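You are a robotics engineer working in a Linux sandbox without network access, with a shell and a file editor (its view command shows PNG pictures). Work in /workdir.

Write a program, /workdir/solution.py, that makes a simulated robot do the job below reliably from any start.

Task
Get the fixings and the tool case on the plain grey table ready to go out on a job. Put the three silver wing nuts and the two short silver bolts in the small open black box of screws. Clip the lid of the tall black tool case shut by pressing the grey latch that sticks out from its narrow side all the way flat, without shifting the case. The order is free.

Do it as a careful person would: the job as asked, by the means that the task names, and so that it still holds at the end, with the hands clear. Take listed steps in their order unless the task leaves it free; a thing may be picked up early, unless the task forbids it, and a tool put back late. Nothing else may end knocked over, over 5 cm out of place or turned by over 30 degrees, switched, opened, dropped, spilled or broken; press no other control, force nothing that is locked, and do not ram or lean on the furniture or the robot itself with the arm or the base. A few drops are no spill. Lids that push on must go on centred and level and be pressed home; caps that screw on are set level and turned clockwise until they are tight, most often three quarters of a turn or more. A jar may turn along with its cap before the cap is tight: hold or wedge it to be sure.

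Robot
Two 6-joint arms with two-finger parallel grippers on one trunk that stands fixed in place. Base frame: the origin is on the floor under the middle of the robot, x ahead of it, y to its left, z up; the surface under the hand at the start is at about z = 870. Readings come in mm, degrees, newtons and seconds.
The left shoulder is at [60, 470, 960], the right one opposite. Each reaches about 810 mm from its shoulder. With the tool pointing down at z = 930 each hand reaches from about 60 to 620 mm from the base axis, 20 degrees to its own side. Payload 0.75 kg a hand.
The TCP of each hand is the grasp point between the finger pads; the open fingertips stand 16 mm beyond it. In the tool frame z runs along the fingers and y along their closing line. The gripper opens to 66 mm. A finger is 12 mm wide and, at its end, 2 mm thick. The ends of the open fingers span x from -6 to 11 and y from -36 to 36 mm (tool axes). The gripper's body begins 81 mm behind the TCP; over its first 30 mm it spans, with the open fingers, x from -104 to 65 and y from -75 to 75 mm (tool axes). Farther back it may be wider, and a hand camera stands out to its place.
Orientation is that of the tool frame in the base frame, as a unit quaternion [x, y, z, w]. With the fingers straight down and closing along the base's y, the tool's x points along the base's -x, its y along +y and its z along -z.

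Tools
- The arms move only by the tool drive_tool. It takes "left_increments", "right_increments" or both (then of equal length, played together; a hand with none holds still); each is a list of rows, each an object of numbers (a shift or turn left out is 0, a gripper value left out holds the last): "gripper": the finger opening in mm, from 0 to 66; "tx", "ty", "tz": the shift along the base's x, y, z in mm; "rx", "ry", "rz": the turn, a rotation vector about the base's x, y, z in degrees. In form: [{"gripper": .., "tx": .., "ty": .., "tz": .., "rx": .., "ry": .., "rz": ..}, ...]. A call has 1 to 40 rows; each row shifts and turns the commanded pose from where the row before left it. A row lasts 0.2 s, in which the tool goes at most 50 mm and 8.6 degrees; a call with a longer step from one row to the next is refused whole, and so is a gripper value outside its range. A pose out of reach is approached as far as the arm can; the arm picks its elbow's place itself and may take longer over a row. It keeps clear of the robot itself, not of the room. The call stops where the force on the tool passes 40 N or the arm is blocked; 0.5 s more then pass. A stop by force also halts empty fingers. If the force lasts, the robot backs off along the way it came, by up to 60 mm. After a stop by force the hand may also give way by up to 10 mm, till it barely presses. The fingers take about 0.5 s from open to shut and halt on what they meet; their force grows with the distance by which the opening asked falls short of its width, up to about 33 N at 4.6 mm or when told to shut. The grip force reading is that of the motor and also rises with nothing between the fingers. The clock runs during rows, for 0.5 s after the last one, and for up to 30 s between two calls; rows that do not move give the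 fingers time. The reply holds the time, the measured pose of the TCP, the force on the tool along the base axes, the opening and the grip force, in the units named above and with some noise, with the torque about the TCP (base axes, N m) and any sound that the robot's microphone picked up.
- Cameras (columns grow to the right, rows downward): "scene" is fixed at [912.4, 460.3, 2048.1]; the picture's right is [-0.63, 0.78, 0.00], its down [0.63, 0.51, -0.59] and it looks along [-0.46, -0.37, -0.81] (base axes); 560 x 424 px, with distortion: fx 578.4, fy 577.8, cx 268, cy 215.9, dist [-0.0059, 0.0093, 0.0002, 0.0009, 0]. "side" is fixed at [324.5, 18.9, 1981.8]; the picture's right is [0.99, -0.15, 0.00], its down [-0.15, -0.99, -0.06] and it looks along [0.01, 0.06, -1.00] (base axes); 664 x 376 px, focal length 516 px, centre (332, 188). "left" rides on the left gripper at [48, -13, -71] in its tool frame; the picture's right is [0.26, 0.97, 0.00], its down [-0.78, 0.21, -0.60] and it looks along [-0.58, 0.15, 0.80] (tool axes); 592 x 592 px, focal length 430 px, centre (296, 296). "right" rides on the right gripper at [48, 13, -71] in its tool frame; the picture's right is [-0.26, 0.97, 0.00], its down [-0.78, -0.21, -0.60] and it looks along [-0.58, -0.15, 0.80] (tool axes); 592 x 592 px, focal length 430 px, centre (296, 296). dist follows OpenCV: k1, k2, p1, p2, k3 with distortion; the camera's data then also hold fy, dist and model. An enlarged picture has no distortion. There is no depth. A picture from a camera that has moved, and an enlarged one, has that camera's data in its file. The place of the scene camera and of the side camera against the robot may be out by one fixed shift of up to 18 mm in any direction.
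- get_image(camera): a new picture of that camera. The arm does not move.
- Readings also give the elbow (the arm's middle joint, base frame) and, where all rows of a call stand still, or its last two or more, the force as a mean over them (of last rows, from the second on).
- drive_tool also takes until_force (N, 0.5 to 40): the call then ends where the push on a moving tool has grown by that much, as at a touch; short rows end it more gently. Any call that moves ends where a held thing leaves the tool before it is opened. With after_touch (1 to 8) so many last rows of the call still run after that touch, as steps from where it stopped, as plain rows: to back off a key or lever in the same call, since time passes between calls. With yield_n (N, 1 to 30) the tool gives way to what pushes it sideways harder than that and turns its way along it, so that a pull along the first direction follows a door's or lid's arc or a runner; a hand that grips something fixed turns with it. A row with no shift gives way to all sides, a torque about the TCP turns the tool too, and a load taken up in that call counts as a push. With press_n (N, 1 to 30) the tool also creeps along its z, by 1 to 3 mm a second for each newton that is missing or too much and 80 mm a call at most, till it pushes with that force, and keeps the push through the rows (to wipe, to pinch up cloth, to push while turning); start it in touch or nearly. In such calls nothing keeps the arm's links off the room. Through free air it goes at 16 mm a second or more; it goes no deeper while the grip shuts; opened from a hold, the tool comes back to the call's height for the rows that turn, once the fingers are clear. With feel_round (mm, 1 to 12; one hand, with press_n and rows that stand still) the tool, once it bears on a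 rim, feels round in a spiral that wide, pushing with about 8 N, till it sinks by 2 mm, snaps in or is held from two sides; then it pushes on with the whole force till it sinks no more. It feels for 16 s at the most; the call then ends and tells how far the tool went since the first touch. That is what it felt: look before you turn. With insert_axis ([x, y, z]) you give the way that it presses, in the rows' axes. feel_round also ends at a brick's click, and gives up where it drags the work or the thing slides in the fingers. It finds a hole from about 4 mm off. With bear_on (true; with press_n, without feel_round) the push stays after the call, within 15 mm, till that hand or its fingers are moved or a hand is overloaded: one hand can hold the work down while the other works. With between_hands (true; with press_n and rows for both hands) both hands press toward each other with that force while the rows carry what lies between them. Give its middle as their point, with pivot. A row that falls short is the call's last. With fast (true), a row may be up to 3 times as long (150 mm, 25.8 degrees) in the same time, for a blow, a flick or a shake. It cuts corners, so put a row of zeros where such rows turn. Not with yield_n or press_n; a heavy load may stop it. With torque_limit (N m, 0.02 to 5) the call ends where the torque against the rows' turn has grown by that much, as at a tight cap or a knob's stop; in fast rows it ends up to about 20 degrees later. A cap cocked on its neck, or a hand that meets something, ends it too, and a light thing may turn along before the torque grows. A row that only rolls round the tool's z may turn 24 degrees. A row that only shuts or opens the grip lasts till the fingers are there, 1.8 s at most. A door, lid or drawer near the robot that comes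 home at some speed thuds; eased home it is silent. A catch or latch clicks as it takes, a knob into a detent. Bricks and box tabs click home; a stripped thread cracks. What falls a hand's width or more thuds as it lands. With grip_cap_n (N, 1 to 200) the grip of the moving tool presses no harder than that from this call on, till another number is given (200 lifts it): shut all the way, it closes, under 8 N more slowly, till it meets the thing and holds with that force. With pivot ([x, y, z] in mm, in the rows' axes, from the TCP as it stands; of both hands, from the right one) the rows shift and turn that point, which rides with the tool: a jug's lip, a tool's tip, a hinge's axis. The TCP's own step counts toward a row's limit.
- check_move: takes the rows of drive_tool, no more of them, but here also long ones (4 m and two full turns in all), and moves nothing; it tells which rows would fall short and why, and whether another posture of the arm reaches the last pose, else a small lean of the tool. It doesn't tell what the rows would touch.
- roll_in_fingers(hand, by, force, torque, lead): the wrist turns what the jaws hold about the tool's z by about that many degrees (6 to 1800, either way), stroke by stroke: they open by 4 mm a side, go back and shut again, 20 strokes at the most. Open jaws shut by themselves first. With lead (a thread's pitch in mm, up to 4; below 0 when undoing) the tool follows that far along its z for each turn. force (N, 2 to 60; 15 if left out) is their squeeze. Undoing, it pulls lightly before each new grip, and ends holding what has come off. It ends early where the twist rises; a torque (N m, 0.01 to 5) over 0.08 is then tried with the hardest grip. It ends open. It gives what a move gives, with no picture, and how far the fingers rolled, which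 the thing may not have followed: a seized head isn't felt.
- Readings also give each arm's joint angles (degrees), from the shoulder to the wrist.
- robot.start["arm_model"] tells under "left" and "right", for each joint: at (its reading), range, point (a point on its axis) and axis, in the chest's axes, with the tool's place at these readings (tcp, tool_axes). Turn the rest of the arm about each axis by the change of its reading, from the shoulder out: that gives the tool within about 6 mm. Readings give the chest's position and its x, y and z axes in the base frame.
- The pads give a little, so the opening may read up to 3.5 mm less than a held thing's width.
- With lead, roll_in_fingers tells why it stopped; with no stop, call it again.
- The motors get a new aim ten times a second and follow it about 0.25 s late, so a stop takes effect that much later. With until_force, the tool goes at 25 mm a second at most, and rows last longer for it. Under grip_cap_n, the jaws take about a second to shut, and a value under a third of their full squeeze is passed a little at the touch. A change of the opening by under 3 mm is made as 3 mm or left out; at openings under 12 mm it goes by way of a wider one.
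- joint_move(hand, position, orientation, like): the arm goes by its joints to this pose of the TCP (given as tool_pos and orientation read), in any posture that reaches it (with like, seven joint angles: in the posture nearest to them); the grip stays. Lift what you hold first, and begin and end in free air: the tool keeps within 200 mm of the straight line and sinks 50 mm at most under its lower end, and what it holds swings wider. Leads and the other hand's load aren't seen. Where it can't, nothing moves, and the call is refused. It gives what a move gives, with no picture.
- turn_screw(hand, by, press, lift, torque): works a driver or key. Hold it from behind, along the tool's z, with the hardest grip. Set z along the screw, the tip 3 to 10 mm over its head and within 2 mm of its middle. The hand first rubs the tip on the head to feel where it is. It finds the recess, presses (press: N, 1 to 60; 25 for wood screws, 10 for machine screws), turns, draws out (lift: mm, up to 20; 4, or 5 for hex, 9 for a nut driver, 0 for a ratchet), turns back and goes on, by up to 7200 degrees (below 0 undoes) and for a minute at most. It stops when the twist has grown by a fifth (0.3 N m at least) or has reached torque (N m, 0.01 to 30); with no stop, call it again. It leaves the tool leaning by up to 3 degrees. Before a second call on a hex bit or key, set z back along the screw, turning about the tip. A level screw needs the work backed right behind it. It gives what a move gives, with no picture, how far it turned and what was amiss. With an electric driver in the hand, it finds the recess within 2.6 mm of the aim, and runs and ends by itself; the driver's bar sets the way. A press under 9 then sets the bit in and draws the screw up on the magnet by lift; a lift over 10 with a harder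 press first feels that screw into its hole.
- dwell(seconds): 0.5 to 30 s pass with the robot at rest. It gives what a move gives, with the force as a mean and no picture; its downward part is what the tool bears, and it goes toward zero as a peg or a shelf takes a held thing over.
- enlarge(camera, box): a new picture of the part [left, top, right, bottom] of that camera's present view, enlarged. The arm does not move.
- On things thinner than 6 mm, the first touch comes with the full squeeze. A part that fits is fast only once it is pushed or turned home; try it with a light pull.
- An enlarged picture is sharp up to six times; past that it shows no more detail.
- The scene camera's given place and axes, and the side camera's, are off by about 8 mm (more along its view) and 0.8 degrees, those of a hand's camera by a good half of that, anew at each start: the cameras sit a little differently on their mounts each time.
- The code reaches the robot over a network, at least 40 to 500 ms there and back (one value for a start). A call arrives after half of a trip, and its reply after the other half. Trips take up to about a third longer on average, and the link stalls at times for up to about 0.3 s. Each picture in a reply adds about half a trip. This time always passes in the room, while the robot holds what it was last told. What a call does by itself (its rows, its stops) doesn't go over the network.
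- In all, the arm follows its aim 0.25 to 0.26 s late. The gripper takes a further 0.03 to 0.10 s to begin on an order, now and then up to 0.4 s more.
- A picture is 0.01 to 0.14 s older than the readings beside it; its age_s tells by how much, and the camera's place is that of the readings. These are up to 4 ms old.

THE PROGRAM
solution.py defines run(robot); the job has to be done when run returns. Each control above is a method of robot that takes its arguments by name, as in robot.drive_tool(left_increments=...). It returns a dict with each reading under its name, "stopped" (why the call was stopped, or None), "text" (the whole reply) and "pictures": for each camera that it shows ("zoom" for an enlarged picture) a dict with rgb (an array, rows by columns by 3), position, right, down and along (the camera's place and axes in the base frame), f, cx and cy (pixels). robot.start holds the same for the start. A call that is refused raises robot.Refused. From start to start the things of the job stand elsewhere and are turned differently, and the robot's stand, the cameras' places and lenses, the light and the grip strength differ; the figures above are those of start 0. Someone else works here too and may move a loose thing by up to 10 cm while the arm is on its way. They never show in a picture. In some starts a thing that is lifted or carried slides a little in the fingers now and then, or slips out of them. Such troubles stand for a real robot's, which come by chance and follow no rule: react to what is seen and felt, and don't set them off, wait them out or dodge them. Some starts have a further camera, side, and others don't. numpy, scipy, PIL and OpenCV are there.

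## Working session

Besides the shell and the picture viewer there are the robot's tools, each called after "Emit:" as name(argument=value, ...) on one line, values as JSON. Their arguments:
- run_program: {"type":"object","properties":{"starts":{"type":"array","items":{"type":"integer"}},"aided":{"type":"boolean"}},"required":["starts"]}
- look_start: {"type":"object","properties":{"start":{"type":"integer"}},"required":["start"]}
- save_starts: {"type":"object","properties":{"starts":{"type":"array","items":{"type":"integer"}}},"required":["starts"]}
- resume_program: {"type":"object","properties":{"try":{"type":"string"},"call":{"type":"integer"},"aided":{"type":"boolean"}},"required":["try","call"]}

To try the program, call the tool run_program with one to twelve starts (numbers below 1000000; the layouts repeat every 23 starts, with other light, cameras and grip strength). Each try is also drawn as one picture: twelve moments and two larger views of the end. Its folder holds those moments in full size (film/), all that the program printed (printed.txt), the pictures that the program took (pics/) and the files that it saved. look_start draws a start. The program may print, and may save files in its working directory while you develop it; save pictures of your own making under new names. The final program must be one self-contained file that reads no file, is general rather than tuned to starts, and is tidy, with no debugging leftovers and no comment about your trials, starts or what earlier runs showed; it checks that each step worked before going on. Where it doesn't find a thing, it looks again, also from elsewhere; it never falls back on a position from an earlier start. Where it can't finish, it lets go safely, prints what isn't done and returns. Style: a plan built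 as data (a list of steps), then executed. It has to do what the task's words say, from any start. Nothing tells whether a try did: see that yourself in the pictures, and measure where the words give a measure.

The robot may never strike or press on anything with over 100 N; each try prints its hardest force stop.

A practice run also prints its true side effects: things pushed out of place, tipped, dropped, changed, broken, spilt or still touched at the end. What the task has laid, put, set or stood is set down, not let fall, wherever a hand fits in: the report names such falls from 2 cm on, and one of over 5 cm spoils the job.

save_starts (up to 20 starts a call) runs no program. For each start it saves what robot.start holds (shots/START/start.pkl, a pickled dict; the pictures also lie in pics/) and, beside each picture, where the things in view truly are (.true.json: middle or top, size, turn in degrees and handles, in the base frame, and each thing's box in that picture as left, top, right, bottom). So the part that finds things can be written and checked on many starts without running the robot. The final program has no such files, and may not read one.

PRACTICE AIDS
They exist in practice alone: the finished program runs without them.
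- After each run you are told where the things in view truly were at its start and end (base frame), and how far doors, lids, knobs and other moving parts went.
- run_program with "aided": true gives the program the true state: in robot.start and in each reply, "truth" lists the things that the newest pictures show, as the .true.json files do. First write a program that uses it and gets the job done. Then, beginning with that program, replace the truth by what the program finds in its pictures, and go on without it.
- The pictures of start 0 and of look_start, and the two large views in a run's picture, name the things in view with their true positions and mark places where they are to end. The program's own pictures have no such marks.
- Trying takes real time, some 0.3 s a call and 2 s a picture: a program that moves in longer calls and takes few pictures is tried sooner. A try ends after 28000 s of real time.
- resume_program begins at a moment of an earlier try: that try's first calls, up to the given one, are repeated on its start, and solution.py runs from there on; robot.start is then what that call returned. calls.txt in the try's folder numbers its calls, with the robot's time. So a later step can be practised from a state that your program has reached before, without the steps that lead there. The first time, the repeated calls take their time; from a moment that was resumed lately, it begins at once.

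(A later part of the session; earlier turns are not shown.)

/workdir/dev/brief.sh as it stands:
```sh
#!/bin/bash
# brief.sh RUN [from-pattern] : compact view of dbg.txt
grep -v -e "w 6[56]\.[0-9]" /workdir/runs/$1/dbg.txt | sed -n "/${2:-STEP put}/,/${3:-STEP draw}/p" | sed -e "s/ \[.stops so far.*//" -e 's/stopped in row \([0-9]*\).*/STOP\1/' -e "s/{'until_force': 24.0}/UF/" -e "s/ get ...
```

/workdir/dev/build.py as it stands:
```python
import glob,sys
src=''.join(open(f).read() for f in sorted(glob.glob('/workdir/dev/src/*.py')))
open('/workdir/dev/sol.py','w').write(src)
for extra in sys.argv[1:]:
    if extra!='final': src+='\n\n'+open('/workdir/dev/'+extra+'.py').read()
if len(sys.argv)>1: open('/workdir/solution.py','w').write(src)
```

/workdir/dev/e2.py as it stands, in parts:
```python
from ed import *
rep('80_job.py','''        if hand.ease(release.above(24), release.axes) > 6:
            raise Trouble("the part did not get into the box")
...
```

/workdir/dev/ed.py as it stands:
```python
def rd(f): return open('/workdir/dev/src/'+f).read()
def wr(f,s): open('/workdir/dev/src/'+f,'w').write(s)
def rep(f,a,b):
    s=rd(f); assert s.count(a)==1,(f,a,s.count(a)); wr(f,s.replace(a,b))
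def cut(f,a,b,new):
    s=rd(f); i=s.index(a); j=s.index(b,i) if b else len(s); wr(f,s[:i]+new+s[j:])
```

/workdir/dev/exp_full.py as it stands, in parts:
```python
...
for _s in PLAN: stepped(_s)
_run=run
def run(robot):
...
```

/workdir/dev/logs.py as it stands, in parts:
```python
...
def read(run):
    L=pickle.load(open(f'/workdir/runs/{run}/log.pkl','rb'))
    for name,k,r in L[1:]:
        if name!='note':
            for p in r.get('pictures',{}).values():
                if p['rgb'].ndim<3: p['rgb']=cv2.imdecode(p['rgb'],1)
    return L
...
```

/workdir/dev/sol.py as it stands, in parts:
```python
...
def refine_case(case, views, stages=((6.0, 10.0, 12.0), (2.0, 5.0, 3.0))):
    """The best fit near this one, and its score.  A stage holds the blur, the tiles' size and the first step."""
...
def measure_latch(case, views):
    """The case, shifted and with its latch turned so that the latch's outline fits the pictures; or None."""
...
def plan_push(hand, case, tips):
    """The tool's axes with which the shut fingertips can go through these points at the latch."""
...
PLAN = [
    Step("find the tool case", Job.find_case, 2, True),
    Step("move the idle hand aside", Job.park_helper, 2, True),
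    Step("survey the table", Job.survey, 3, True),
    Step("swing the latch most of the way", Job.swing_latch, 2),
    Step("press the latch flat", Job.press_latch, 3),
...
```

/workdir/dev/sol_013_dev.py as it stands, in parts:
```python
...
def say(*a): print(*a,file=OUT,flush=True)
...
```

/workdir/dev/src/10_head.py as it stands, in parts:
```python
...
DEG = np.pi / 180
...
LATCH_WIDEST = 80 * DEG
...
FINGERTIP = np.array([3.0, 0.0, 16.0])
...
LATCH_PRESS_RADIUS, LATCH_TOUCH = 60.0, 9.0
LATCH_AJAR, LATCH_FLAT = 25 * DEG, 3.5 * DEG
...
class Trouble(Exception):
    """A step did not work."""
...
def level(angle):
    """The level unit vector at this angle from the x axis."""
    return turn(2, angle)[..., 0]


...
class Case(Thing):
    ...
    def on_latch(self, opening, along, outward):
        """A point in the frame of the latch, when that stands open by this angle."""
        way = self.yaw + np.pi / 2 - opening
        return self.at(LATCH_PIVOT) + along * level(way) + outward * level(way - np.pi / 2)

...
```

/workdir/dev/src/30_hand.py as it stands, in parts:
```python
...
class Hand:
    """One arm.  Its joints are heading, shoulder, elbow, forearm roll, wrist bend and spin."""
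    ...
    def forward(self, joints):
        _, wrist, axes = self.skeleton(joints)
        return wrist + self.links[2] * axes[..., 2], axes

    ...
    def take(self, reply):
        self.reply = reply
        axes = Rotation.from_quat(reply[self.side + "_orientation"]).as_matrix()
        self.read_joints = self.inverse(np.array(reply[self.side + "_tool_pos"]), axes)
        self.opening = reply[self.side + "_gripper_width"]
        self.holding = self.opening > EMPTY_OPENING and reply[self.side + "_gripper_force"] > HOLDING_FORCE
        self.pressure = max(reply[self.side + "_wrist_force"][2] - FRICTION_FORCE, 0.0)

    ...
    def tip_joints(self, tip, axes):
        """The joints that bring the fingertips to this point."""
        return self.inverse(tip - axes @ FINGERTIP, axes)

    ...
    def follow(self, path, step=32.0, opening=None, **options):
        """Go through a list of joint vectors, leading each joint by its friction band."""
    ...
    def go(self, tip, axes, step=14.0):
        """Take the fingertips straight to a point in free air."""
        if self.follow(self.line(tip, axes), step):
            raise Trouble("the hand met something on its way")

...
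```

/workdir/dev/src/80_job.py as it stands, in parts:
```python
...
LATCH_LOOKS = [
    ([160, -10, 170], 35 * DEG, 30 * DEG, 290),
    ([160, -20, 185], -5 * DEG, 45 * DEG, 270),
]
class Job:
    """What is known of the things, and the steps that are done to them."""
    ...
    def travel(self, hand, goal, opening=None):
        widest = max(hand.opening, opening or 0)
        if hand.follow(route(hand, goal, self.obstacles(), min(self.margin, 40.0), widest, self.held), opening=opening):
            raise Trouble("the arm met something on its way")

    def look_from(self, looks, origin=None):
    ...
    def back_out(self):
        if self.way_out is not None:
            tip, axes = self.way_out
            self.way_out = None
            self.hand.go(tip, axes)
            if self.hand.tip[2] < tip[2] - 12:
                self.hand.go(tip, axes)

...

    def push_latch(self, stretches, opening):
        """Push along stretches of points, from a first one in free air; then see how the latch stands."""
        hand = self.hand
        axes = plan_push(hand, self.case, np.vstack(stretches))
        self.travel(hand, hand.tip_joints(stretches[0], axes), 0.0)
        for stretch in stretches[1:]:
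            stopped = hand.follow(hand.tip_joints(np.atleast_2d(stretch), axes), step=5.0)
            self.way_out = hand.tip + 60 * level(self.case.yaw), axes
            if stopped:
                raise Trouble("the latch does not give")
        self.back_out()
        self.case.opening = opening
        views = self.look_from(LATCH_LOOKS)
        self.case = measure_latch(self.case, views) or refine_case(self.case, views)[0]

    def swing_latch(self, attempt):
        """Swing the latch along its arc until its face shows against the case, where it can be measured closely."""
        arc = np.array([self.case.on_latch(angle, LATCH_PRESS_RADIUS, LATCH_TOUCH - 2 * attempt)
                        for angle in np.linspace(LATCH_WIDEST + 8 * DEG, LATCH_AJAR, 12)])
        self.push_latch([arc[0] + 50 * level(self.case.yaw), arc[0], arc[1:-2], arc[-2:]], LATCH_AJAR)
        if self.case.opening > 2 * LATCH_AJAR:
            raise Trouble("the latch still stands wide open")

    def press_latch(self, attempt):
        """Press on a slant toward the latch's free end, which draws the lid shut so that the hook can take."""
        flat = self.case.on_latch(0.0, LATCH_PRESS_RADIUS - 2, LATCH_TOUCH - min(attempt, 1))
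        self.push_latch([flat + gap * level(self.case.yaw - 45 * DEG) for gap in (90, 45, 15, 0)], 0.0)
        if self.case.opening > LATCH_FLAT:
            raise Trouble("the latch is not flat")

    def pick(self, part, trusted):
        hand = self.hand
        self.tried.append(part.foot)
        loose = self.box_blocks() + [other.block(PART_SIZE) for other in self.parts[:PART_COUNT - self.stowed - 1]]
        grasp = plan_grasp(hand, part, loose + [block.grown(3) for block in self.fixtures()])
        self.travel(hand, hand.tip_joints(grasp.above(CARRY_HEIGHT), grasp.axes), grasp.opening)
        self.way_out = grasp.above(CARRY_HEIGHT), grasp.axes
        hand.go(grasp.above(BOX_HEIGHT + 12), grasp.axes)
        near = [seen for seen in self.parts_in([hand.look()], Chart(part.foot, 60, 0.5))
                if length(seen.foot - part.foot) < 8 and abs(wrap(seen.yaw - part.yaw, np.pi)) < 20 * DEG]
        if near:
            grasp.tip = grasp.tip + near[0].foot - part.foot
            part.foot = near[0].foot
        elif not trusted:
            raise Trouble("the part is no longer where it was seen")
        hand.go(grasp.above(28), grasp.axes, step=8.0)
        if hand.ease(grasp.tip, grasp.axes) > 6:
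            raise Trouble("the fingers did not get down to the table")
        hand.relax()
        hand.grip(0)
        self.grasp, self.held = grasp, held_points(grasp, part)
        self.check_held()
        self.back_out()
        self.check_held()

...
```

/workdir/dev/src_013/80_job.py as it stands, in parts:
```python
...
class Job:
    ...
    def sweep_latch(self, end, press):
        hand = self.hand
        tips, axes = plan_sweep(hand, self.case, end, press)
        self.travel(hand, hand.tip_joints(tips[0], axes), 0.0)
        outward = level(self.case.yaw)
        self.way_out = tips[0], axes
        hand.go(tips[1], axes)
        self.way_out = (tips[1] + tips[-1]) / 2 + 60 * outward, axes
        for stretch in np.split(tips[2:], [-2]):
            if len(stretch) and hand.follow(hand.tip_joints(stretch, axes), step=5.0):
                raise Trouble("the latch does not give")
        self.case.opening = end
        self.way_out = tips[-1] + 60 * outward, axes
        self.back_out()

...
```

```bash
cd /workdir/dev; cut -c1-170 ../runs/018_start2/dbg.txt; python3 - <<'E'
s=open('exp_full.py').read()
i=s.index('_run=run')
open('trace.py','w').write(s[:i])
open('exp_full.py','w').write(s[i:])
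E
cat exp_full.py
```

```text
  1 l t99 1  [478.3, 143.7, 1083.6] F [-12.7, 4.7, -3.7] w 66.0 0.1  
  2 l t101 6  [536.3, 52.7, 1071.3] F [1.2, -0.3, 5.0] w 0.0 22.0  
  3 l t104 12  [502.9, 20.4, 1079.2] F [14.0, -9.1, -2.5] w 0.0 22.4  
  4 l t106 7  [480.5, -0.3, 1080.2] F [14.7, -9.9, -2.2] w 0.0 22.2  
  5 l t108 4  [478.0, -4.9, 1080.7] F [17.1, -7.5, 0.0] w 0.0 22.3  
  6 l t110 6  [471.2, 49.1, 1082.4] F [13.9, -11.3, -0.9] w 0.0 22.4  
  7 l t114 16  [321.2, 50.2, 1116.7] F [2.1, -2.1, -7.0] w 65.5 0.1  
  8 get_image {'camera': 'left'}
  9 l t118 15  [477.5, 133.8, 1083.2] F [-17.5, 6.4, -7.1] w 65.5 0.1  
  10 get_image {'camera': 'left'}
_run=run
def run(robot):
    try: _run(Proxy(robot))
    except Exception: say(traceback.format_exc()); print('EXC',traceback.format_exc()[-300:])
    finally: save()
```

```bash
cd /workdir/dev; ls ../runs | tr '\n' ' '; cat > exp_lat.py <<'E'
del PLAN[5:]
PLAN[4].tries=1
E
python3 build.py devtail trace exp_lat exp_full
```

```text
003_start0 004_start0 004_start1 004_start8 005_start0 006_start0 007_start11 007_start4 008_start10 008_start13 008_start21 008_start3 008_start4 008_start7 009_start0 009_start12 009_start4 010_start0 011_start16 011_start19 011_start22 011_start3 012_start12 012_start15 012_start16 012_start18 012_start20 012_start21 012_start22 012_start7 013_start1 013_start10 013_start11 013_start13 013_start14 013_start17 013_start2 013_start4 013_start5 013_start6 013_start8 013_start9 014_start2 015_start2 016_start2 017_start2 018_start2 
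```

Emit:
run_program(starts=[2,6,9,17])

```text
start 2: the program ran to its end; ended at 99 s after 41 calls; force stops 0; side effects: none; picture: runs/019_start2/film.png
truly, at the start (base frame, mm): wing nut middle [382.0, 376.0, 880.0], turned -3.0 degrees; box of wood screws middle [478.0, 122.0, 896.0], turned -121.0 degrees; wing nut middle [492.0, 299.0, 880.0], turned -98.0 degrees; wing nut middle [373.0, 51.0, 880.0], turned 130.0 degrees; short hex bolt middle [347.0, 262.0, 874.0], turned -90.0 degrees; short hex bolt middle [313.0, 142.0, 874.0], turned -90.0 degrees; tool case catch middle [525.0, 5.0, 1070.0], turned to 70.0 degrees (shut 0.0, open 80.0); black tool case middle [445.0, -186.0, 1090.0], turned 90.0 degrees; tool case lid middle [549.0, -191.0, 1072.0], turned to 0.0 degrees (shut 0.0, open 170.0); left magnet knob middle [623.0, -375.0, 921.0], turned to 0.0 degrees (shut 0.0, open 180.0); magnetic board comb middle [628.0, -457.0, 882.0], slid to 0.0 (shut 0.0, open 9.0)
truly, at the end (base frame, mm): wing nut middle [382.0, 376.0, 880.0], turned -3.0 degrees; box of wood screws middle [478.0, 122.0, 896.0], turned -121.0 degrees; wing nut middle [492.0, 299.0, 880.0], turned -98.0 degrees; wing nut middle [373.0, 51.0, 880.0], turned 130.0 degrees; short hex bolt middle [347.0, 262.0, 874.0], turned -90.0 degrees; short hex bolt middle [313.0, 142.0, 874.0], turned -90.0 degrees; tool case catch middle [495.0, -23.0, 1070.0], turned to -0.0 degrees (shut 0.0, open 80.0); black tool case middle [442.0, -189.0, 1090.0], turned 91.0 degrees; tool case lid middle [547.0, -192.0, 1072.0], turned to 0.0 degrees (shut 0.0, open 170.0); middle outfeed drawer middle [364.0, 224.0, 726.0], slid to 0.0 (shut 0.0, open 220.0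); push block middle [662.0, 513.0, 931.0], turned -127.0 degrees
truly, parts that move: tool case catch turns from 0 (shut) to 80 (open) degrees: 70 at the start, -0 to 70 on the way, -0 at the end; tool case lid turns from 0 (shut) to 170 (open) degrees: 0 at the start, 0 to 0 on the way, 0 at the end; left magnet knob turns from 0 (shut) to 180 (open) degrees: 0 at the start, 0 to 0 on the way, 0 at the end; magnetic board comb slides from 0 (shut) to 9 (open) mm: 0 at the start, 0 to 0 on the way, 0 at the end; middle outfeed drawer slides from 0 (shut) to 220 (open) mm: 0 at the start, 0 to 0 on the way, 0 at the end

start 6: the program ran to its end; ended at 111 s after 41 calls; force stops 0; side effects: none; picture: runs/019_start6/film.png
truly, at the start (base frame, mm): wing nut middle [360.0, 352.0, 880.0], turned -28.0 degrees; box of wood screws middle [500.0, 151.0, 896.0], turned 41.0 degrees; wing nut middle [455.0, 379.0, 880.0], turned -54.0 degrees; wing nut middle [447.0, 12.0, 880.0], turned 96.0 degrees; short hex bolt middle [347.0, 262.0, 874.0], turned -90.0 degrees; short hex bolt middle [313.0, 142.0, 874.0], turned -90.0 degrees; tool case catch middle [525.0, 5.0, 1070.0], turned to 70.0 degrees (shut 0.0, open 80.0); black tool case middle [445.0, -186.0, 1090.0], turned 90.0 degrees; tool case lid middle [549.0, -191.0, 1072.0], turned to 0.0 degrees (shut 0.0, open 170.0); left magnet knob middle [623.0, -375.0, 921.0], turned to 0.0 degrees (shut 0.0, open 180.0); magnetic board comb middle [628.0, -457.0, 882.0], slid to 0.0 (shut 0.0, open 9.0)
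truly, at the end (base frame, mm): wing nut middle [360.0, 352.0, 880.0], turned -28.0 degrees; box of wood screws middle [500.0, 151.0, 896.0], turned 41.0 degrees; wing nut middle [455.0, 379.0, 880.0], turned -54.0 degrees; wing nut middle [447.0, 12.0, 880.0], turned 96.0 degrees; short hex bolt middle [347.0, 262.0, 874.0], turned -90.0 degrees; short hex bolt middle [313.0, 142.0, 874.0], turned -90.0 degrees; tool case catch middle [496.0, -24.0, 1070.0], turned to -0.0 degrees (shut 0.0, open 80.0); black tool case middle [442.0, -190.0, 1090.0], turned 91.0 degrees; tool case lid middle [547.0, -192.0, 1072.0], turned to 0.0 degrees (shut 0.0, open 170.0); middle outfeed drawer middle [364.0, 224.0, 726.0], slid to 0.0 (shut 0.0, open 220.0); push block middle [662.0, 513.0, 931.0], turned -127.0 degrees
truly, parts that move: tool case catch turns from 0 (shut) to 80 (open) degrees: 70 at the start, -0 to 70 on the way, -0 at the end; tool case lid turns from 0 (shut) to 170 (open) degrees: 0 at the start, 0 to 0 on the way, 0 at the end; left magnet knob turns from 0 (shut) to 180 (open) degrees: 0 at the start, 0 to 0 on the way, 0 at the end; magnetic board comb slides from 0 (shut) to 9 (open) mm: 0 at the start, 0 to 0 on the way, 0 at the end; middle outfeed drawer slides from 0 (shut) to 220 (open) mm: 0 at the start, 0 to 0 on the way, 0 at the end

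start 9: the program ran to its end; ended at 111 s after 41 calls; force stops 0; side effects: none; picture: runs/019_start9/film.png
truly, at the start (base frame, mm): wing nut middle [420.0, 279.0, 880.0], turned 136.0 degrees; box of wood screws middle [459.0, 23.0, 896.0], turned 91.0 degrees; wing nut middle [431.0, 175.0, 880.0], turned -24.0 degrees; wing nut middle [308.0, -49.0, 880.0], turned -145.0 degrees; short hex bolt middle [297.0, 162.0, 874.0], turned -90.0 degrees; short hex bolt middle [263.0, 42.0, 874.0], turned -90.0 degrees; tool case catch middle [475.0, -95.0, 1070.0], turned to 70.0 degrees (shut 0.0, open 80.0); black tool case middle [395.0, -286.0, 1090.0], turned 90.0 degrees; tool case lid middle [499.0, -291.0, 1072.0], turned to 0.0 degrees (shut 0.0, open 170.0); left magnet knob middle [573.0, -475.0, 921.0], turned to 0.0 degrees (shut 0.0, open 180.0); magnetic board comb middle [578.0, -557.0, 882.0], slid to 0.0 (shut 0.0, open 9.0); large magnetic feather board middle [621.0, -501.0, 890.0], turned -39.0 degrees; right magnet knob middle [656.0, -543.0, 921.0], turned to 0.0 degrees (shut 0.0, open 180.0)
truly, at the end (base frame, mm): wing nut middle [420.0, 279.0, 880.0], turned 136.0 degrees; box of wood screws middle [459.0, 23.0, 896.0], turned 91.0 degrees; wing nut middle [431.0, 175.0, 880.0], turned -24.0 degrees; wing nut middle [308.0, -49.0, 880.0], turned -145.0 degrees; short hex bolt middle [297.0, 162.0, 874.0], turned -90.0 degrees; short hex bolt middle [263.0, 42.0, 874.0], turned -90.0 degrees; tool case catch middle [447.0, -124.0, 1070.0], turned to -0.0 degrees (shut 0.0, open 80.0); black tool case middle [393.0, -289.0, 1090.0], turned 91.0 degrees; tool case lid middle [497.0, -293.0, 1072.0],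 turned to 0.0 degrees (shut 0.0, open 170.0); left magnet knob middle [573.0, -475.0, 921.0], turned to 0.0 degrees (shut 0.0, open 180.0); push block middle [612.0, 413.0, 931.0], turned -127.0 degrees; right outfeed drawer middle [314.0, -387.0, 726.0], slid to 0.0 (shut 0.0, open 220.0)
truly, parts that move: tool case catch turns from 0 (shut) to 80 (open) degrees: 70 at the start, -0 to 70 on the way, -0 at the end; tool case lid turns from 0 (shut) to 170 (open) degrees: 0 at the start, 0 to 0 on the way, 0 at the end; left magnet knob turns from 0 (shut) to 180 (open) degrees: 0 at the start, 0 to 0 on the way, 0 at the end; magnetic board comb slides from 0 (shut) to 9 (open) mm: 0 at the start, 0 to 0 on the way, 0 at the end; right magnet knob turns from 0 (shut) to 180 (open) degrees: 0 at the start, 0 to 0 on the way, 0 at the end; middle outfeed drawer slides from 0 (shut) to 220 (open) mm: 0 at the start, 0 to 0 on the way, 0 at the end; right outfeed drawer slides from 0 (shut) to 220 (open) mm: 0 at the start, 0 to 0 on the way, 0 at the end

start 17: the program ran to its end; ended at 102 s after 41 calls; force stops 0; side effects: none; picture: runs/019_start17/film.png
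truly, at the start (base frame, mm): wing nut middle [372.0, 342.0, 880.0], turned -115.0 degrees; box of wood screws middle [393.0, 84.0, 896.0], turned -105.0 degrees; wing nut middle [477.0, 280.0, 880.0], turned 80.0 degrees; wing nut middle [499.0, 52.0, 880.0], turned 100.0 degrees; short hex bolt middle [347.0, 212.0, 874.0], turned -90.0 degrees; short hex bolt middle [313.0, 92.0, 874.0], turned -90.0 degrees; tool case catch middle [525.0, -45.0, 1070.0], turned to 70.0 degrees (shut 0.0, open 80.0); black tool case middle [445.0, -236.0, 1090.0], turned 90.0 degrees; tool case lid middle [549.0, -241.0, 1072.0], turned to 0.0 degrees (shut 0.0, open 170.0); left magnet knob middle [623.0, -425.0, 921.0], turned to 0.0 degrees (shut 0.0, open 180.0); magnetic board comb middle [628.0, -507.0, 882.0], slid to 0.0 (shut 0.0, open 9.0)
truly, at the end (base frame, mm): wing nut middle [372.0, 342.0, 880.0], turned -115.0 degrees; box of wood screws middle [393.0, 84.0, 896.0], turned -105.0 degrees; wing nut middle [477.0, 280.0, 880.0], turned 80.0 degrees; wing nut middle [499.0, 52.0, 880.0], turned 100.0 degrees; short hex bolt middle [347.0, 212.0, 874.0], turned -90.0 degrees; short hex bolt middle [313.0, 92.0, 874.0], turned -90.0 degrees; tool case catch middle [497.0, -72.0, 1070.0], turned to -0.0 degrees (shut 0.0, open 80.0); black tool case middle [443.0, -238.0, 1090.0], turned 91.0 degrees; tool case lid middle [547.0, -241.0, 1072.0], turned to 0.0 degrees (shut 0.0, open 170.0); push block middle [662.0, 463.0, 931.0], turned -127.0 degrees
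truly, parts that move: tool case catch turns from 0 (shut) to 80 (open) degrees: 70 at the start, -0 to 70 on the way, -0 at the end; tool case lid turns from 0 (shut) to 170 (open) degrees: 0 at the start, 0 to 0 on the way, 0 at the end; left magnet knob turns from 0 (shut) to 180 (open) degrees: 0 at the start, 0 to 0 on the way, 0 at the end; magnetic board comb slides from 0 (shut) to 9 (open) mm: 0 at the start, 0 to 0 on the way, 0 at the end; middle outfeed drawer slides from 0 (shut) to 220 (open) mm: 0 at the start, 0 to 0 on the way, 0 at the end
```

```bash
cd /workdir/dev; for s in 2 6 9 17; do echo start $s; W=200 ./brief.sh 019_start$s "STEP swing" "STEP put" | grep -v "^img\|STEP"; done
```

```text
start 2
  24 l t62 7  [537.6, 98.1, 1077.1] F [18.7, -6.9, -0.2] w 0.0 22.4  
  25 l t65 12  [537.6, 50.2, 1083.0] F [-14.7, 9.7, -1.0] w 0.0 22.4  
  26 l t69 20  [494.2, 36.4, 1077.8] F [18.9, -7.4, -1.4] w 0.0 22.2  
  27 l t71 6  [480.1, 19.9, 1082.3] F [3.2, 2.7, -6.6] w 0.0 21.8  
  28 l t73 7  [473.5, 75.2, 1082.2] F [13.9, -10.1, -0.8] w 0.0 22.0  
    go [ 484.1   69.  1075.9] err [-6.1 -4.9 -0.9] 
>> measure_latch case [ 477.5 -188.1  874. ] y91.2 o18.6
  33 l t82 6  [534.6, 62.1, 1078.7] F [1.3, 0.5, 4.8] w 0.0 24.2  
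  34 l t85 11  [504.6, 30.2, 1078.0] F [17.4, -10.7, -1.5] w 0.0 23.6  
  35 l t87 8  [489.6, 14.8, 1078.6] F [15.1, -6.4, -2.8] w 0.0 24.4  
  36 l t89 6  [474.5, -1.6, 1081.0] F [17.2, -6.6, -1.8] w 0.0 24.2  
  37 l t91 7  [465.7, 51.4, 1083.1] F [12.9, -11.7, -2.0] w 0.0 24.3  
    go [ 478.7   47.4 1075. ] err [-8.3 -7.1  1.2] 
>> measure_latch case [ 472.1 -190.5  874. ] y91.2 o1.2
start 6
  24 l t70 8  [518.5, 91.9, 1067.7] F [17.2, -8.3, -1.5] w 0.0 25.4  
  25 l t74 12  [522.2, 42.3, 1075.8] F [-13.7, 11.1, -2.0] w 0.0 25.3  
  26 l t78 20  [476.7, 28.7, 1073.1] F [17.2, -8.5, -0.9] w 0.0 25.8  
  27 l t81 8  [464.7, 14.0, 1075.5] F [-9.6, 12.9, -0.6] w 0.0 25.3  
  28 l t83 7  [457.4, 69.7, 1074.1] F [14.0, -10.2, -0.3] w 0.0 25.6  
    go [ 465.8   58.2 1067.8] err [-5.8 -4.6  0.2] 
>> measure_latch case [ 460.2 -201.5  867.1] y91.0 o23.5
  33 l t94 6  [521.2, 54.8, 1073.3] F [2.4, 0.2, 4.4] w 0.0 25.6  
  34 l t97 11  [490.0, 20.5, 1073.6] F [16.9, -11.1, 0.0] w 0.0 26.1  
  35 l t99 7  [475.4, 6.8, 1073.6] F [13.6, -5.8, -3.3] w 0.0 25.3  
  36 l t101 6  [460.8, -9.1, 1075.9] F [8.0, 2.2, -3.8] w 0.0 25.8  
  37 l t104 6  [451.0, 43.5, 1075.1] F [13.2, -12.5, -1.3] w 0.0 25.7  
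    go [ 461.6   35.2 1067.5] err [-8.3 -7.7  1. ] 
>> measure_latch case [ 455.4 -203.1  867.1] y91.0 o2.2
start 9
  24 l t69 8  [485.7, 0.4, 1079.2] F [16.4, -13.9, 0.3] w 0.0 15.6  
  25 l t72 12  [483.5, -49.1, 1083.6] F [-14.6, 14.8, -2.4] w 0.0 16.4  
  26 l t77 20  [441.0, -62.8, 1082.0] F [2.0, 3.7, -7.3] w 0.0 15.9  
  27 l t79 7  [428.0, -77.3, 1081.1] F [-7.3, 13.9, 2.0] w 0.0 15.9  
  28 l t82 8  [421.9, -20.9, 1081.9] F [11.9, -14.8, -1.2] w 0.0 16.3  
    go [ 428.7  -30.6 1072. ] err [-6.3 -3.9  1.2] 
>> measure_latch case [ 419.  -288.3  872.4] y90.6 o22.8
  33 l t92 7  [483.6, -36.7, 1081.2] F [3.3, -1.9, 5.1] w 0.0 17.4  
  34 l t95 11  [452.5, -67.8, 1080.7] F [14.3, -10.7, -1.9] w 0.0 17.6  
  35 l t97 9  [437.4, -84.4, 1081.2] F [-8.1, 17.8, -0.1] w 0.0 16.9  
  36 l t99 6  [420.3, -101.3, 1082.3] F [-10.8, 17.1, 0.5] w 0.0 17.3  
  37 l t102 8  [412.9, -45.1, 1081.8] F [10.9, -15.6, -0.7] w 0.0 16.9  
    go [ 421.4  -54.1 1072.6] err [-8.  -4.5  0.4] 
>> measure_latch case [ 415.  -289.4  872.4] y90.6 o0.0
start 17
  24 l t63 8  [538.6, 54.8, 1082.4] F [21.1, -9.3, 0.1] w 0.0 24.3  
  25 l t66 12  [543.2, 7.5, 1088.8] F [-12.6, 11.1, -0.9] w 0.0 24.5  
  26 l t71 20  [498.2, -5.9, 1080.5] F [20.3, -10.8, -0.9] w 0.0 25.0  
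  27 l t74 10  [484.3, -21.9, 1087.4] F [-11.8, 15.1, -2.6] w 0.0 24.9  
  28 l t76 8  [478.7, 33.6, 1085.7] F [16.2, -13.3, -0.6] w 0.0 24.5  
    go [ 488.4   26.4 1075.4] err [-4.8 -4.7 -2.6] 
>> measure_latch case [ 485.  -230.9  872. ] y91.9 o21.4
  33 l t85 7  [536.5, 18.8, 1084.1] F [3.9, -1.0, 5.9] w 0.0 24.7  
  34 l t88 11  [509.1, -12.4, 1081.0] F [17.1, -11.3, -2.6] w 0.0 24.1  
  35 l t90 8  [493.7, -27.0, 1082.5] F [20.1, -10.8, -1.5] w 0.0 24.6  
  36 l t92 7  [477.9, -43.8, 1085.4] F [-5.5, 10.7, -0.9] w 0.0 24.2  
  37 l t94 8  [471.8, 11.4, 1087.2] F [15.7, -14.2, -1.0] w 0.0 24.4  
    go [ 482.2    4.3 1073.9] err [-5.3 -4.9  0.9] 
>> measure_latch case [ 482.4 -231.8  872. ] y91.9 o0.5
```

```bash
cd /workdir/dev; python3 - <<'E'
from ed import *
rep('80_job.py','''    def push_latch(self, stretches, opening):
        """Push along stretches of points, from a first one in free air; then see how the latch stands."""''','''    def push_latch(self, stretches, retreat, opening):
        """Push along stretches of points, from a first one in free air; then draw back and measure the latch."""''')
rep('80_job.py','hand.tip + 60 * level(self.case.yaw), axes','hand.tip + 60 * retreat, axes')
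rep('80_job.py','''        self.push_latch([arc[0] + 50 * level(self.case.yaw), arc[0], arc[1:-2], arc[-2:]], LATCH_AJAR)''','''        outward = level(self.case.yaw)
        self.push_latch([arc[0] + 50 * outward, arc[0], arc[1:-2], arc[-2:]], outward, LATCH_AJAR)''')
rep('80_job.py','''        self.push_latch([flat + gap * level(self.case.yaw - 45 * DEG) for gap in (90, 45, 15, 0)], 0.0)''','''        slant = level(self.case.yaw - 40 * DEG)
        self.push_latch([flat + gap * slant for gap in (90, 45, 15, 0)], slant, 0.0)''')
E
cat > exp_lat.py <<'E'
del PLAN[5:]
PLAN[4].tries=1
_pl=Job.push_latch
def pl(s,stretches,retreat,opening):
    if opening==0: stretches=[x+SHORT*level(s.case.yaw) for x in stretches]
    _pl(s,stretches,retreat,opening)
Job.push_latch=pl
_fo=Hand.follow
def fo(s,path,step=32.,*a,**k):
    r=_fo(s,path,step,*a,**k)
    if step==5.: p,ax=s.forward(path[-1]); say('    push err',s.tip-(p+ax@FINGERTIP),'dq',(s.joints-path[-1])/DEG,'q',s.joints/DEG,s.leads)
    return r
Hand.follow=fo
SHORT=5.
E
python3 build.py devtail trace exp_lat exp_full
```

```text
(no output)
```

Emit:
run_program(starts=[2,9,14])

```text
start 2: the program ran to its end; ended at 102 s after 41 calls; force stops 0; side effects: none; picture: runs/020_start2/film.png
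truly, at the start (base frame, mm): wing nut middle [382.0, 376.0, 880.0], turned -3.0 degrees; box of wood screws middle [478.0, 122.0, 896.0], turned -121.0 degrees; wing nut middle [492.0, 299.0, 880.0], turned -98.0 degrees; wing nut middle [373.0, 51.0, 880.0], turned 130.0 degrees; short hex bolt middle [347.0, 262.0, 874.0], turned -90.0 degrees; short hex bolt middle [313.0, 142.0, 874.0], turned -90.0 degrees; tool case catch middle [525.0, 5.0, 1070.0], turned to 70.0 degrees (shut 0.0, open 80.0); black tool case middle [445.0, -186.0, 1090.0], turned 90.0 degrees; tool case lid middle [549.0, -191.0, 1072.0], turned to 0.0 degrees (shut 0.0, open 170.0); left magnet knob middle [623.0, -375.0, 921.0], turned to 0.0 degrees (shut 0.0, open 180.0); magnetic board comb middle [628.0, -457.0, 882.0], slid to 0.0 (shut 0.0, open 9.0)
truly, at the end (base frame, mm): wing nut middle [382.0, 376.0, 880.0], turned -3.0 degrees; box of wood screws middle [478.0, 122.0, 896.0], turned -121.0 degrees; wing nut middle [492.0, 299.0, 880.0], turned -98.0 degrees; wing nut middle [373.0, 51.0, 880.0], turned 130.0 degrees; short hex bolt middle [347.0, 262.0, 874.0], turned -90.0 degrees; short hex bolt middle [313.0, 142.0, 874.0], turned -90.0 degrees; tool case catch middle [500.0, -19.0, 1070.0], turned to 4.2 degrees (shut 0.0, open 80.0); black tool case middle [444.0, -187.0, 1090.0], turned 90.0 degrees; tool case lid middle [548.0, -191.0, 1072.0], turned to 0.0 degrees (shut 0.0, open 170.0); middle outfeed drawer middle [364.0, 224.0, 726.0], slid to 0.0 (shut 0.0, open 220.0); push block middle [662.0, 513.0, 931.0], turned -127.0 degrees
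truly, parts that move: tool case catch turns from 0 (shut) to 80 (open) degrees: 70 at the start, 4.2 to 70 on the way, 4.2 at the end; tool case lid turns from 0 (shut) to 170 (open) degrees: 0 at the start, 0 to 0 on the way, 0 at the end; left magnet knob turns from 0 (shut) to 180 (open) degrees: 0 at the start, 0 to 0 on the way, 0 at the end; magnetic board comb slides from 0 (shut) to 9 (open) mm: 0 at the start, 0 to 0 on the way, 0 at the end; middle outfeed drawer slides from 0 (shut) to 220 (open) mm: 0 at the start, 0 to 0 on the way, 0 at the end
T: press the latc 0 the latch is not flat
Not done: press the latch flat (the latch is not flat).

start 9: the program ran to its end; ended at 112 s after 41 calls; force stops 0; side effects: none; picture: runs/020_start9/film.png
truly, at the start (base frame, mm): wing nut middle [420.0, 279.0, 880.0], turned 136.0 degrees; box of wood screws middle [459.0, 23.0, 896.0], turned 91.0 degrees; wing nut middle [431.0, 175.0, 880.0], turned -24.0 degrees; wing nut middle [308.0, -49.0, 880.0], turned -145.0 degrees; short hex bolt middle [297.0, 162.0, 874.0], turned -90.0 degrees; short hex bolt middle [263.0, 42.0, 874.0], turned -90.0 degrees; tool case catch middle [475.0, -95.0, 1070.0], turned to 70.0 degrees (shut 0.0, open 80.0); black tool case middle [395.0, -286.0, 1090.0], turned 90.0 degrees; tool case lid middle [499.0, -291.0, 1072.0], turned to 0.0 degrees (shut 0.0, open 170.0); left magnet knob middle [573.0, -475.0, 921.0], turned to 0.0 degrees (shut 0.0, open 180.0); magnetic board comb middle [578.0, -557.0, 882.0], slid to 0.0 (shut 0.0, open 9.0); large magnetic feather board middle [621.0, -501.0, 890.0], turned -39.0 degrees; right magnet knob middle [656.0, -543.0, 921.0], turned to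 0.0 degrees (shut 0.0, open 180.0)
truly, at the end (base frame, mm): wing nut middle [420.0, 279.0, 880.0], turned 136.0 degrees; box of wood screws middle [459.0, 23.0, 896.0], turned 91.0 degrees; wing nut middle [431.0, 175.0, 880.0], turned -24.0 degrees; wing nut middle [308.0, -49.0, 880.0], turned -145.0 degrees; short hex bolt middle [297.0, 162.0, 874.0], turned -90.0 degrees; short hex bolt middle [263.0, 42.0, 874.0], turned -90.0 degrees; tool case catch middle [451.0, -119.0, 1070.0], turned to 3.5 degrees (shut 0.0, open 80.0); black tool case middle [395.0, -286.0, 1090.0], turned 90.0 degrees; tool case lid middle [499.0, -291.0, 1072.0], turned to 0.0 degrees (shut 0.0, open 170.0); left magnet knob middle [573.0, -475.0, 921.0], turned to 0.0 degrees (shut 0.0, open 180.0); push block middle [612.0, 413.0, 931.0], turned -127.0 degrees; right outfeed drawer middle [314.0, -387.0, 726.0], slid to 0.0 (shut 0.0, open 220.0)
truly, parts that move: tool case catch turns from 0 (shut) to 80 (open) degrees: 70 at the start, 3.5 to 70 on the way, 3.5 at the end; tool case lid turns from 0 (shut) to 170 (open) degrees: 0 at the start, 0 to 0 on the way, 0 at the end; left magnet knob turns from 0 (shut) to 180 (open) degrees: 0 at the start, 0 to 0 on the way, 0 at the end; magnetic board comb slides from 0 (shut) to 9 (open) mm: 0 at the start, 0 to 0 on the way, 0 at the end; right magnet knob turns from 0 (shut) to 180 (open) degrees: 0 at the start, 0 to 0 on the way, 0 at the end; middle outfeed drawer slides from 0 (shut) to 220 (open) mm: 0 at the start, 0 to 0 on the way, 0 at the end; right outfeed drawer slides from 0 (shut) to 220 (open) mm: 0 at the start, 0 to 0 on the way, 0 at the end
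T: press the latc 0 the latch is not flat
Not done: press the latch flat (the latch is not flat).

start 14: the program ran to its end; ended at 109 s after 41 calls; force stops 0; side effects: none; picture: runs/020_start14/film.png
truly, at the start (base frame, mm): wing nut middle [537.0, 271.0, 880.0], turned 113.0 degrees; box of wood screws middle [485.0, 103.0, 896.0], turned 48.0 degrees; wing nut middle [495.0, 233.0, 880.0], turned 68.0 degrees; wing nut middle [387.0, 66.0, 880.0], turned -82.0 degrees; short hex bolt middle [347.0, 262.0, 874.0], turned -90.0 degrees; short hex bolt middle [313.0, 142.0, 874.0], turned -90.0 degrees; tool case catch middle [525.0, 5.0, 1070.0], turned to 70.0 degrees (shut 0.0, open 80.0); black tool case middle [445.0, -186.0, 1090.0], turned 90.0 degrees; tool case lid middle [549.0, -191.0, 1072.0], turned to 0.0 degrees (shut 0.0, open 170.0); left magnet knob middle [623.0, -375.0, 921.0], turned to 0.0 degrees (shut 0.0, open 180.0); magnetic board comb middle [628.0, -457.0, 882.0], slid to 0.0 (shut 0.0, open 9.0)
truly, at the end (base frame, mm): wing nut middle [537.0, 271.0, 880.0], turned 113.0 degrees; box of wood screws middle [485.0, 103.0, 896.0], turned 48.0 degrees; wing nut middle [495.0, 233.0, 880.0], turned 68.0 degrees; wing nut middle [387.0, 66.0, 880.0], turned -82.0 degrees; short hex bolt middle [347.0, 262.0, 874.0], turned -90.0 degrees; short hex bolt middle [313.0, 142.0, 874.0], turned -90.0 degrees; tool case catch middle [498.0, -20.0, 1070.0], turned to 3.1 degrees (shut 0.0, open 80.0); black tool case middle [443.0, -187.0, 1090.0], turned 91.0 degrees; tool case lid middle [548.0, -190.0, 1072.0], turned to 0.0 degrees (shut 0.0, open 170.0); middle outfeed drawer middle [364.0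, 224.0, 726.0], slid to 0.0 (shut 0.0, open 220.0); push block middle [662.0, 513.0, 931.0], turned -127.0 degrees
truly, parts that move: tool case catch turns from 0 (shut) to 80 (open) degrees: 70 at the start, 3.1 to 70 on the way, 3.1 at the end; tool case lid turns from 0 (shut) to 170 (open) degrees: 0 at the start, 0 to 0 on the way, 0 at the end; left magnet knob turns from 0 (shut) to 180 (open) degrees: 0 at the start, 0 to 0 on the way, 0 at the end; magnetic board comb slides from 0 (shut) to 9 (open) mm: 0 at the start, 0 to 0 on the way, 0 at the end; middle outfeed drawer slides from 0 (shut) to 220 (open) mm: 0 at the start, 0 to 0 on the way, 0 at the end
```

```bash
cd /workdir/dev; for s in 2 9 14; do echo start $s; W=200 ./brief.sh 020_start$s "STEP swing" "STEP put" | grep  "push err\|measure\|go "; done
```

```text
start 2
    push err [-0.1  0.9  3. ] dq [-0.1 -0.4  0.1  0.6 -0.4 -1.1] q [-30.8  36.   64.3 -70.4  37.5  80.4] [-1.  1. -1.  1. -1. -1.]
    push err [ 6.4  5.8 -3. ] dq [ 0.8  0.2  0.2 -0.6 -0.1  0.4] q [-35.2  30.5  74.1 -75.4  31.9  85.1] [-1. -1.  1. -1. -1. -1.]
    push err [-0.7 -1.3  2.2] dq [-0.1  0.  -0.5  0.6  0.3 -0.4] q [-37.6  30.3  73.5 -74.   30.8  83.7] [-1. -1. -1.  1. -1. -1.]
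    go [ 483.9   69.6 1076.1] err [-5.4 -5.  -0.4] 
>> measure_latch case [ 477.1 -187.5  873.9] y91.1 o19.0
    push err [ 0.5  0.2 -0. ] dq [-0.  -0.   0.2 -0.5 -0.3  0.1] q [-34.3  31.5  72.2 -74.6  33.4  84.5] [-1. -1.  1. -1. -1. -1.]
    push err [ 1.8  2.8 -2.3] dq [ 0.3 -0.1  0.4  0.  -0.2  0.4] q [-37.8  31.2  72.8 -73.5  29.9  83.1] [-1. -1.  1.  1. -1. -1.]
    push err [4.5 2.9 1. ] dq [ 0.4  0.  -0.3  0.7 -0.2  0.1] q [-39.6  31.3  72.1 -72.4  28.1  81.7] [-1.  1. -1.  1. -1. -1.]
    go [ 519.8   42.2 1074.9] err [-6.5 -5.1  3.5] 
>> measure_latch case [ 475.5 -187.2  873.9] y91.1 o4.8
start 9
    push err [-1.   0.2  1.7] dq [-0.3 -0.5  0.4  1.1 -0.8 -1.2] q [-44.3  39.8  58.5 -60.8  26.5  67.1] [-1.  1. -1.  1. -1. -1.]
    push err [ 5.5  4.4 -0.2] dq [ 0.6 -0.1 -0.1  1.3  0.1 -1.3] q [-49.2  35.7  65.2 -61.2  21.1  66.7] [-1. -1. -1.  1. -1. -1.]
    push err [-0.4 -0.7 -0.1] dq [ 0.   0.1  0.  -1.2  0.   1.2] q [-51.1  36.4  64.5 -61.6  20.   66.4] [-1.  1. -1.  1. -1. -1.]
    go [ 428.2  -30.3 1073.4] err [-6.2 -4.5  1.3] 
>> measure_latch case [ 418.3 -288.   873.5] y90.5 o21.5
    push err [ 1.9 -0.4 -1.3] dq [-0.   0.3 -0.6  2.  -0.  -2.1] q [-48.   36.8  63.7 -61.2  22.6  66.9] [-1.  1. -1.  1. -1. -1.]
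    push err [ 1.8  3.  -0.3] dq [ 0.2 -0.3  0.4  0.6 -0.1 -0.5] q [-51.3  37.3  62.9 -57.4  19.9  62.2] [-1.  1. -1.  1. -1. -1.]
    push err [ 2.2 -0.2  0.4] dq [ 0.1  0.2 -0.2 -0.1 -0.4 -0. ] q [-53.2  38.5  61.1 -54.7  18.5  58.7] [-1.  1. -1.  1. -1. -1.]
    go [ 461.1  -61.9 1073.9] err [-5.  -1.9  0.3] 
>> measure_latch case [ 418.1 -288.1  873.5] y90.5 o4.1
start 14
    push err [ 0.3  0.6 -0.4] dq [ 0.  -0.1  0.2 -0.  -0.2 -0. ] q [-30.7  36.6  64.7 -71.9  38.2  82.8] [-1.  1. -1.  1. -1. -1.]
    push err [6.8 4.2 0.2] dq [ 0.6  0.2 -0.1 -0.4 -0.5 -0. ] q [-35.4  30.7  74.2 -76.4  32.1  86.3] [-1. -1.  1. -1. -1. -1.]
    push err [-1.8  0.6 -0.3] dq [-0.  -0.3  0.6 -0.7 -0.   1. ] q [-37.6  30.1  75.1 -76.5  31.   86.7] [-1. -1.  1.  1. -1. -1.]
    go [ 480.5   70.4 1069.8] err [-5.2 -6.5  0.8] 
>> measure_latch case [ 470.4 -188.1  870.1] y90.3 o23.0
    push err [-0.1  0.2 -1.5] dq [-0.1 -0.1  0.5 -1.  -0.4  0.9] q [-34.4  31.5  73.3 -76.3  33.8  87. ] [-1. -1.  1. -1. -1. -1.]
    push err [ 4.1  4.1 -2. ] dq [ 0.4 -0.1  0.2  0.8 -0.5 -0.8] q [-37.8  31.1  73.4 -74.2  30.1  83.7] [-1. -1.  1.  1. -1. -1.]
    push err [ 0.6 -1.   4.8] dq [-0.  -0.1 -0.4 -0.5  0.  -0. ] q [-40.1  31.1  72.9 -75.2  28.8  83.6] [-1. -1. -1. -1. -1. -1.]
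    go [ 512.3   37.1 1074.9] err [-5.6 -3.3 -0.7] 
>> measure_latch case [ 468.3 -187.1  870.1] y90.3 o1.8
```

```bash
cd /workdir/dev; python3 - <<'E'
from ed import *
cut('80_job.py','    def push_latch(','    def pick(','''    def push_latch(self, tips, retreat, opening):
        """Push through points, of which the first two lie in free air; then draw back and measure the latch."""
        hand = self.hand
        axes = plan_push(hand, self.case, tips)
        self.travel(hand, hand.tip_joints(tips[0], axes), 0.0)
        self.way_out = tips[0], axes
        hand.go(tips[1], axes)
        for stretch in (tips[2:], tips[-1:], tips[-1:]):
            stopped = hand.follow(hand.tip_joints(stretch, axes), step=5.0)
            self.way_out = hand.tip + 60 * retreat, axes
            if stopped:
                raise Trouble("the latch does not give")
            if (hand.tip - tips[-1]) @ level(self.case.yaw) < 1:
                break
        self.back_out()
        self.case.opening = opening
        views = self.look_from(LATCH_LOOKS)
        self.case = measure_latch(self.case, views) or refine_case(self.case, views)[0]

    def swing_latch(self, attempt):
        """Swing the latch along its arc until its face shows against the case, where it can be measured closely."""
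        arc = [self.case.on_latch(angle, LATCH_PRESS_RADIUS, LATCH_TOUCH - 2 * attempt)
               for angle in np.linspace(LATCH_WIDEST + 8 * DEG, LATCH_AJAR, 12)]
        outward = level(self.case.yaw)
        self.push_latch(np.array([arc[0] + 50 * outward, *arc]), outward, LATCH_AJAR)
        if self.case.opening > 2 * LATCH_AJAR:
            raise Trouble("the latch still stands wide open")

    def press_latch(self, attempt):
        """Press on a slant toward the latch's free end, which draws the lid shut so that the hook can take."""
        flat = self.case.on_latch(0.0, LATCH_PRESS_RADIUS - 2, LATCH_TOUCH)
        slant = level(self.case.yaw - 40 * DEG)
        self.push_latch(flat + np.outer([90, 45, 20, 0], slant), slant, 0.0)
        if self.case.opening > LATCH_FLAT:
            raise Trouble("the latch is not flat")

''')
E
W=220 ./brief.sh 013_start5 "STEP put part 5" | head -50
```

```text
== STEP put part 5 of 5 in the box 0
>> plan_grasp way [522.1  92.5 872.4] h-200 t-21 l  0
  129 l t300 15  [482.6, 101.5, 972.9] F [-13.7, 12.6, -2.4] w 35.0 0.0  
  130 l t302 3  [489.6, 99.4, 948.4] F [-5.2, 4.2, 3.3] w 35.0 0.1  
    go [499.  100.9 936.4] err [-1.7  1.3 -3.3] 
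img 131
>> find_parts [N[520.6  93.9] y150 s0.87]
  132 l t305 7  [506.9, 93.5, 919.9] F [-14.7, 12.5, -0.4] w 35.0 0.0  
    go [511.5  97.2 900.4] err [ 3.3 -1.2  4.3] 
  133 l t308 13 UF [516.3, 89.5, 891.7] F [0.4, -1.1, 6.2] w 35.0 0.0  
  134 l t310 3 UF [512.7, 91.2, 888.4] F [-12.5, 12.3, 0.9] w 35.0 0.2  
    ease [521.6  93.5 872.4] err [-1.1  0.3  0.7] short 1.0
  135 l t311 1  [512.6, 91.2, 888.3] F [11.6, -11.6, 5.9] w 34.8 0.0  
  136 l t312 2  [510.4, 88.1, 888.1] F [13.1, -15.6, 5.0] w 11.6 33.2  
  137 l t315 10  [482.5, 103.5, 965.6] F [2.2, -0.5, -8.5] w 11.6 33.3  
    go [491.5 103.7 957.4] err [-1.1  2.9 -7. ] 
>> plan_release way [450.3 235.7 897.6] h-189 t  0 l  0
  138 l t318 6  [450.2, 231.7, 999.9] F [17.7, -10.4, 2.1] w 11.6 32.9  
  139 l t320 8  [446.9, 230.6, 974.2] F [1.6, 0.6, 6.4] w 11.6 33.2  
    go [450.3 235.7 957.6] err [-1.8  0.2  0.3] 
img 140
>> refine_box None
  141 l t323 5  [449.3, 231.3, 999.3] F [1.0, -0.7, -8.0] w 11.6 33.4  
    go [450.3 235.7 982.6] err [0.8 1.  0.4] 
  142 l t325 9  [464.7, 243.8, 1106.9] F [-19.5, 10.4, -12.9] w 11.6 32.9  
img 143
  144 l t330 13  [394.5, 288.8, 1165.6] F [14.5, -8.0, 10.9] w 11.6 33.2  
img 145
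  146 l t334 13  [377.7, 188.3, 1166.3] F [-12.3, 14.1, -14.0] w 11.6 33.3  
img 147
>> refine_box thing [451.1 235.6] y171.1
>> find_box thing [451.1 235.6] y171.1
>> plan_release way [451.1 235.6 897.6] h  -9 t  0 l  0
  148 l t345 7  [453.0, 226.9, 1000.0] F [0.4, -1.4, 5.9] w 11.6 32.7  
  149 l t347 7  [457.2, 233.0, 972.6] F [1.5, -2.1, 5.8] w 11.6 32.7  
    go [451.1 235.6 957.6] err [ 1.6  3.8 -1.3] 
img 150
>> refine_box None
  151 l t350 5  [456.2, 227.3, 998.7] F [1.9, -0.4, -8.4] w 11.6 32.8  
    go [451.1 235.6 982.6] err [ 0.8 -2.1 -0.3] 
  152 l t355 19  [466.9, 246.1, 1106.9] F [-18.4, 9.2, -14.1] w 11.6 32.3  
img 153
  154 l t359 13  [393.6, 288.6, 1165.4] F [15.0, -8.9, 12.1] w 11.6 33.3  
img 155
  156 l t363 13  [378.7, 187.2, 1166.4] F [-13.4, 14.9, -15.8] w 11.6 33.6  
img 157
>> refine_box thing [450.9 235.6] y171.0
>> find_box thing [450.9 235.6] y171.0
>> plan_release way [450.9 235.6 897.6] h  -9 t  0 l  0
  158 l t375 7  [452.3, 228.3, 1001.5] F [0.3, -1.3, 6.0] w 11.6 33.4  
```

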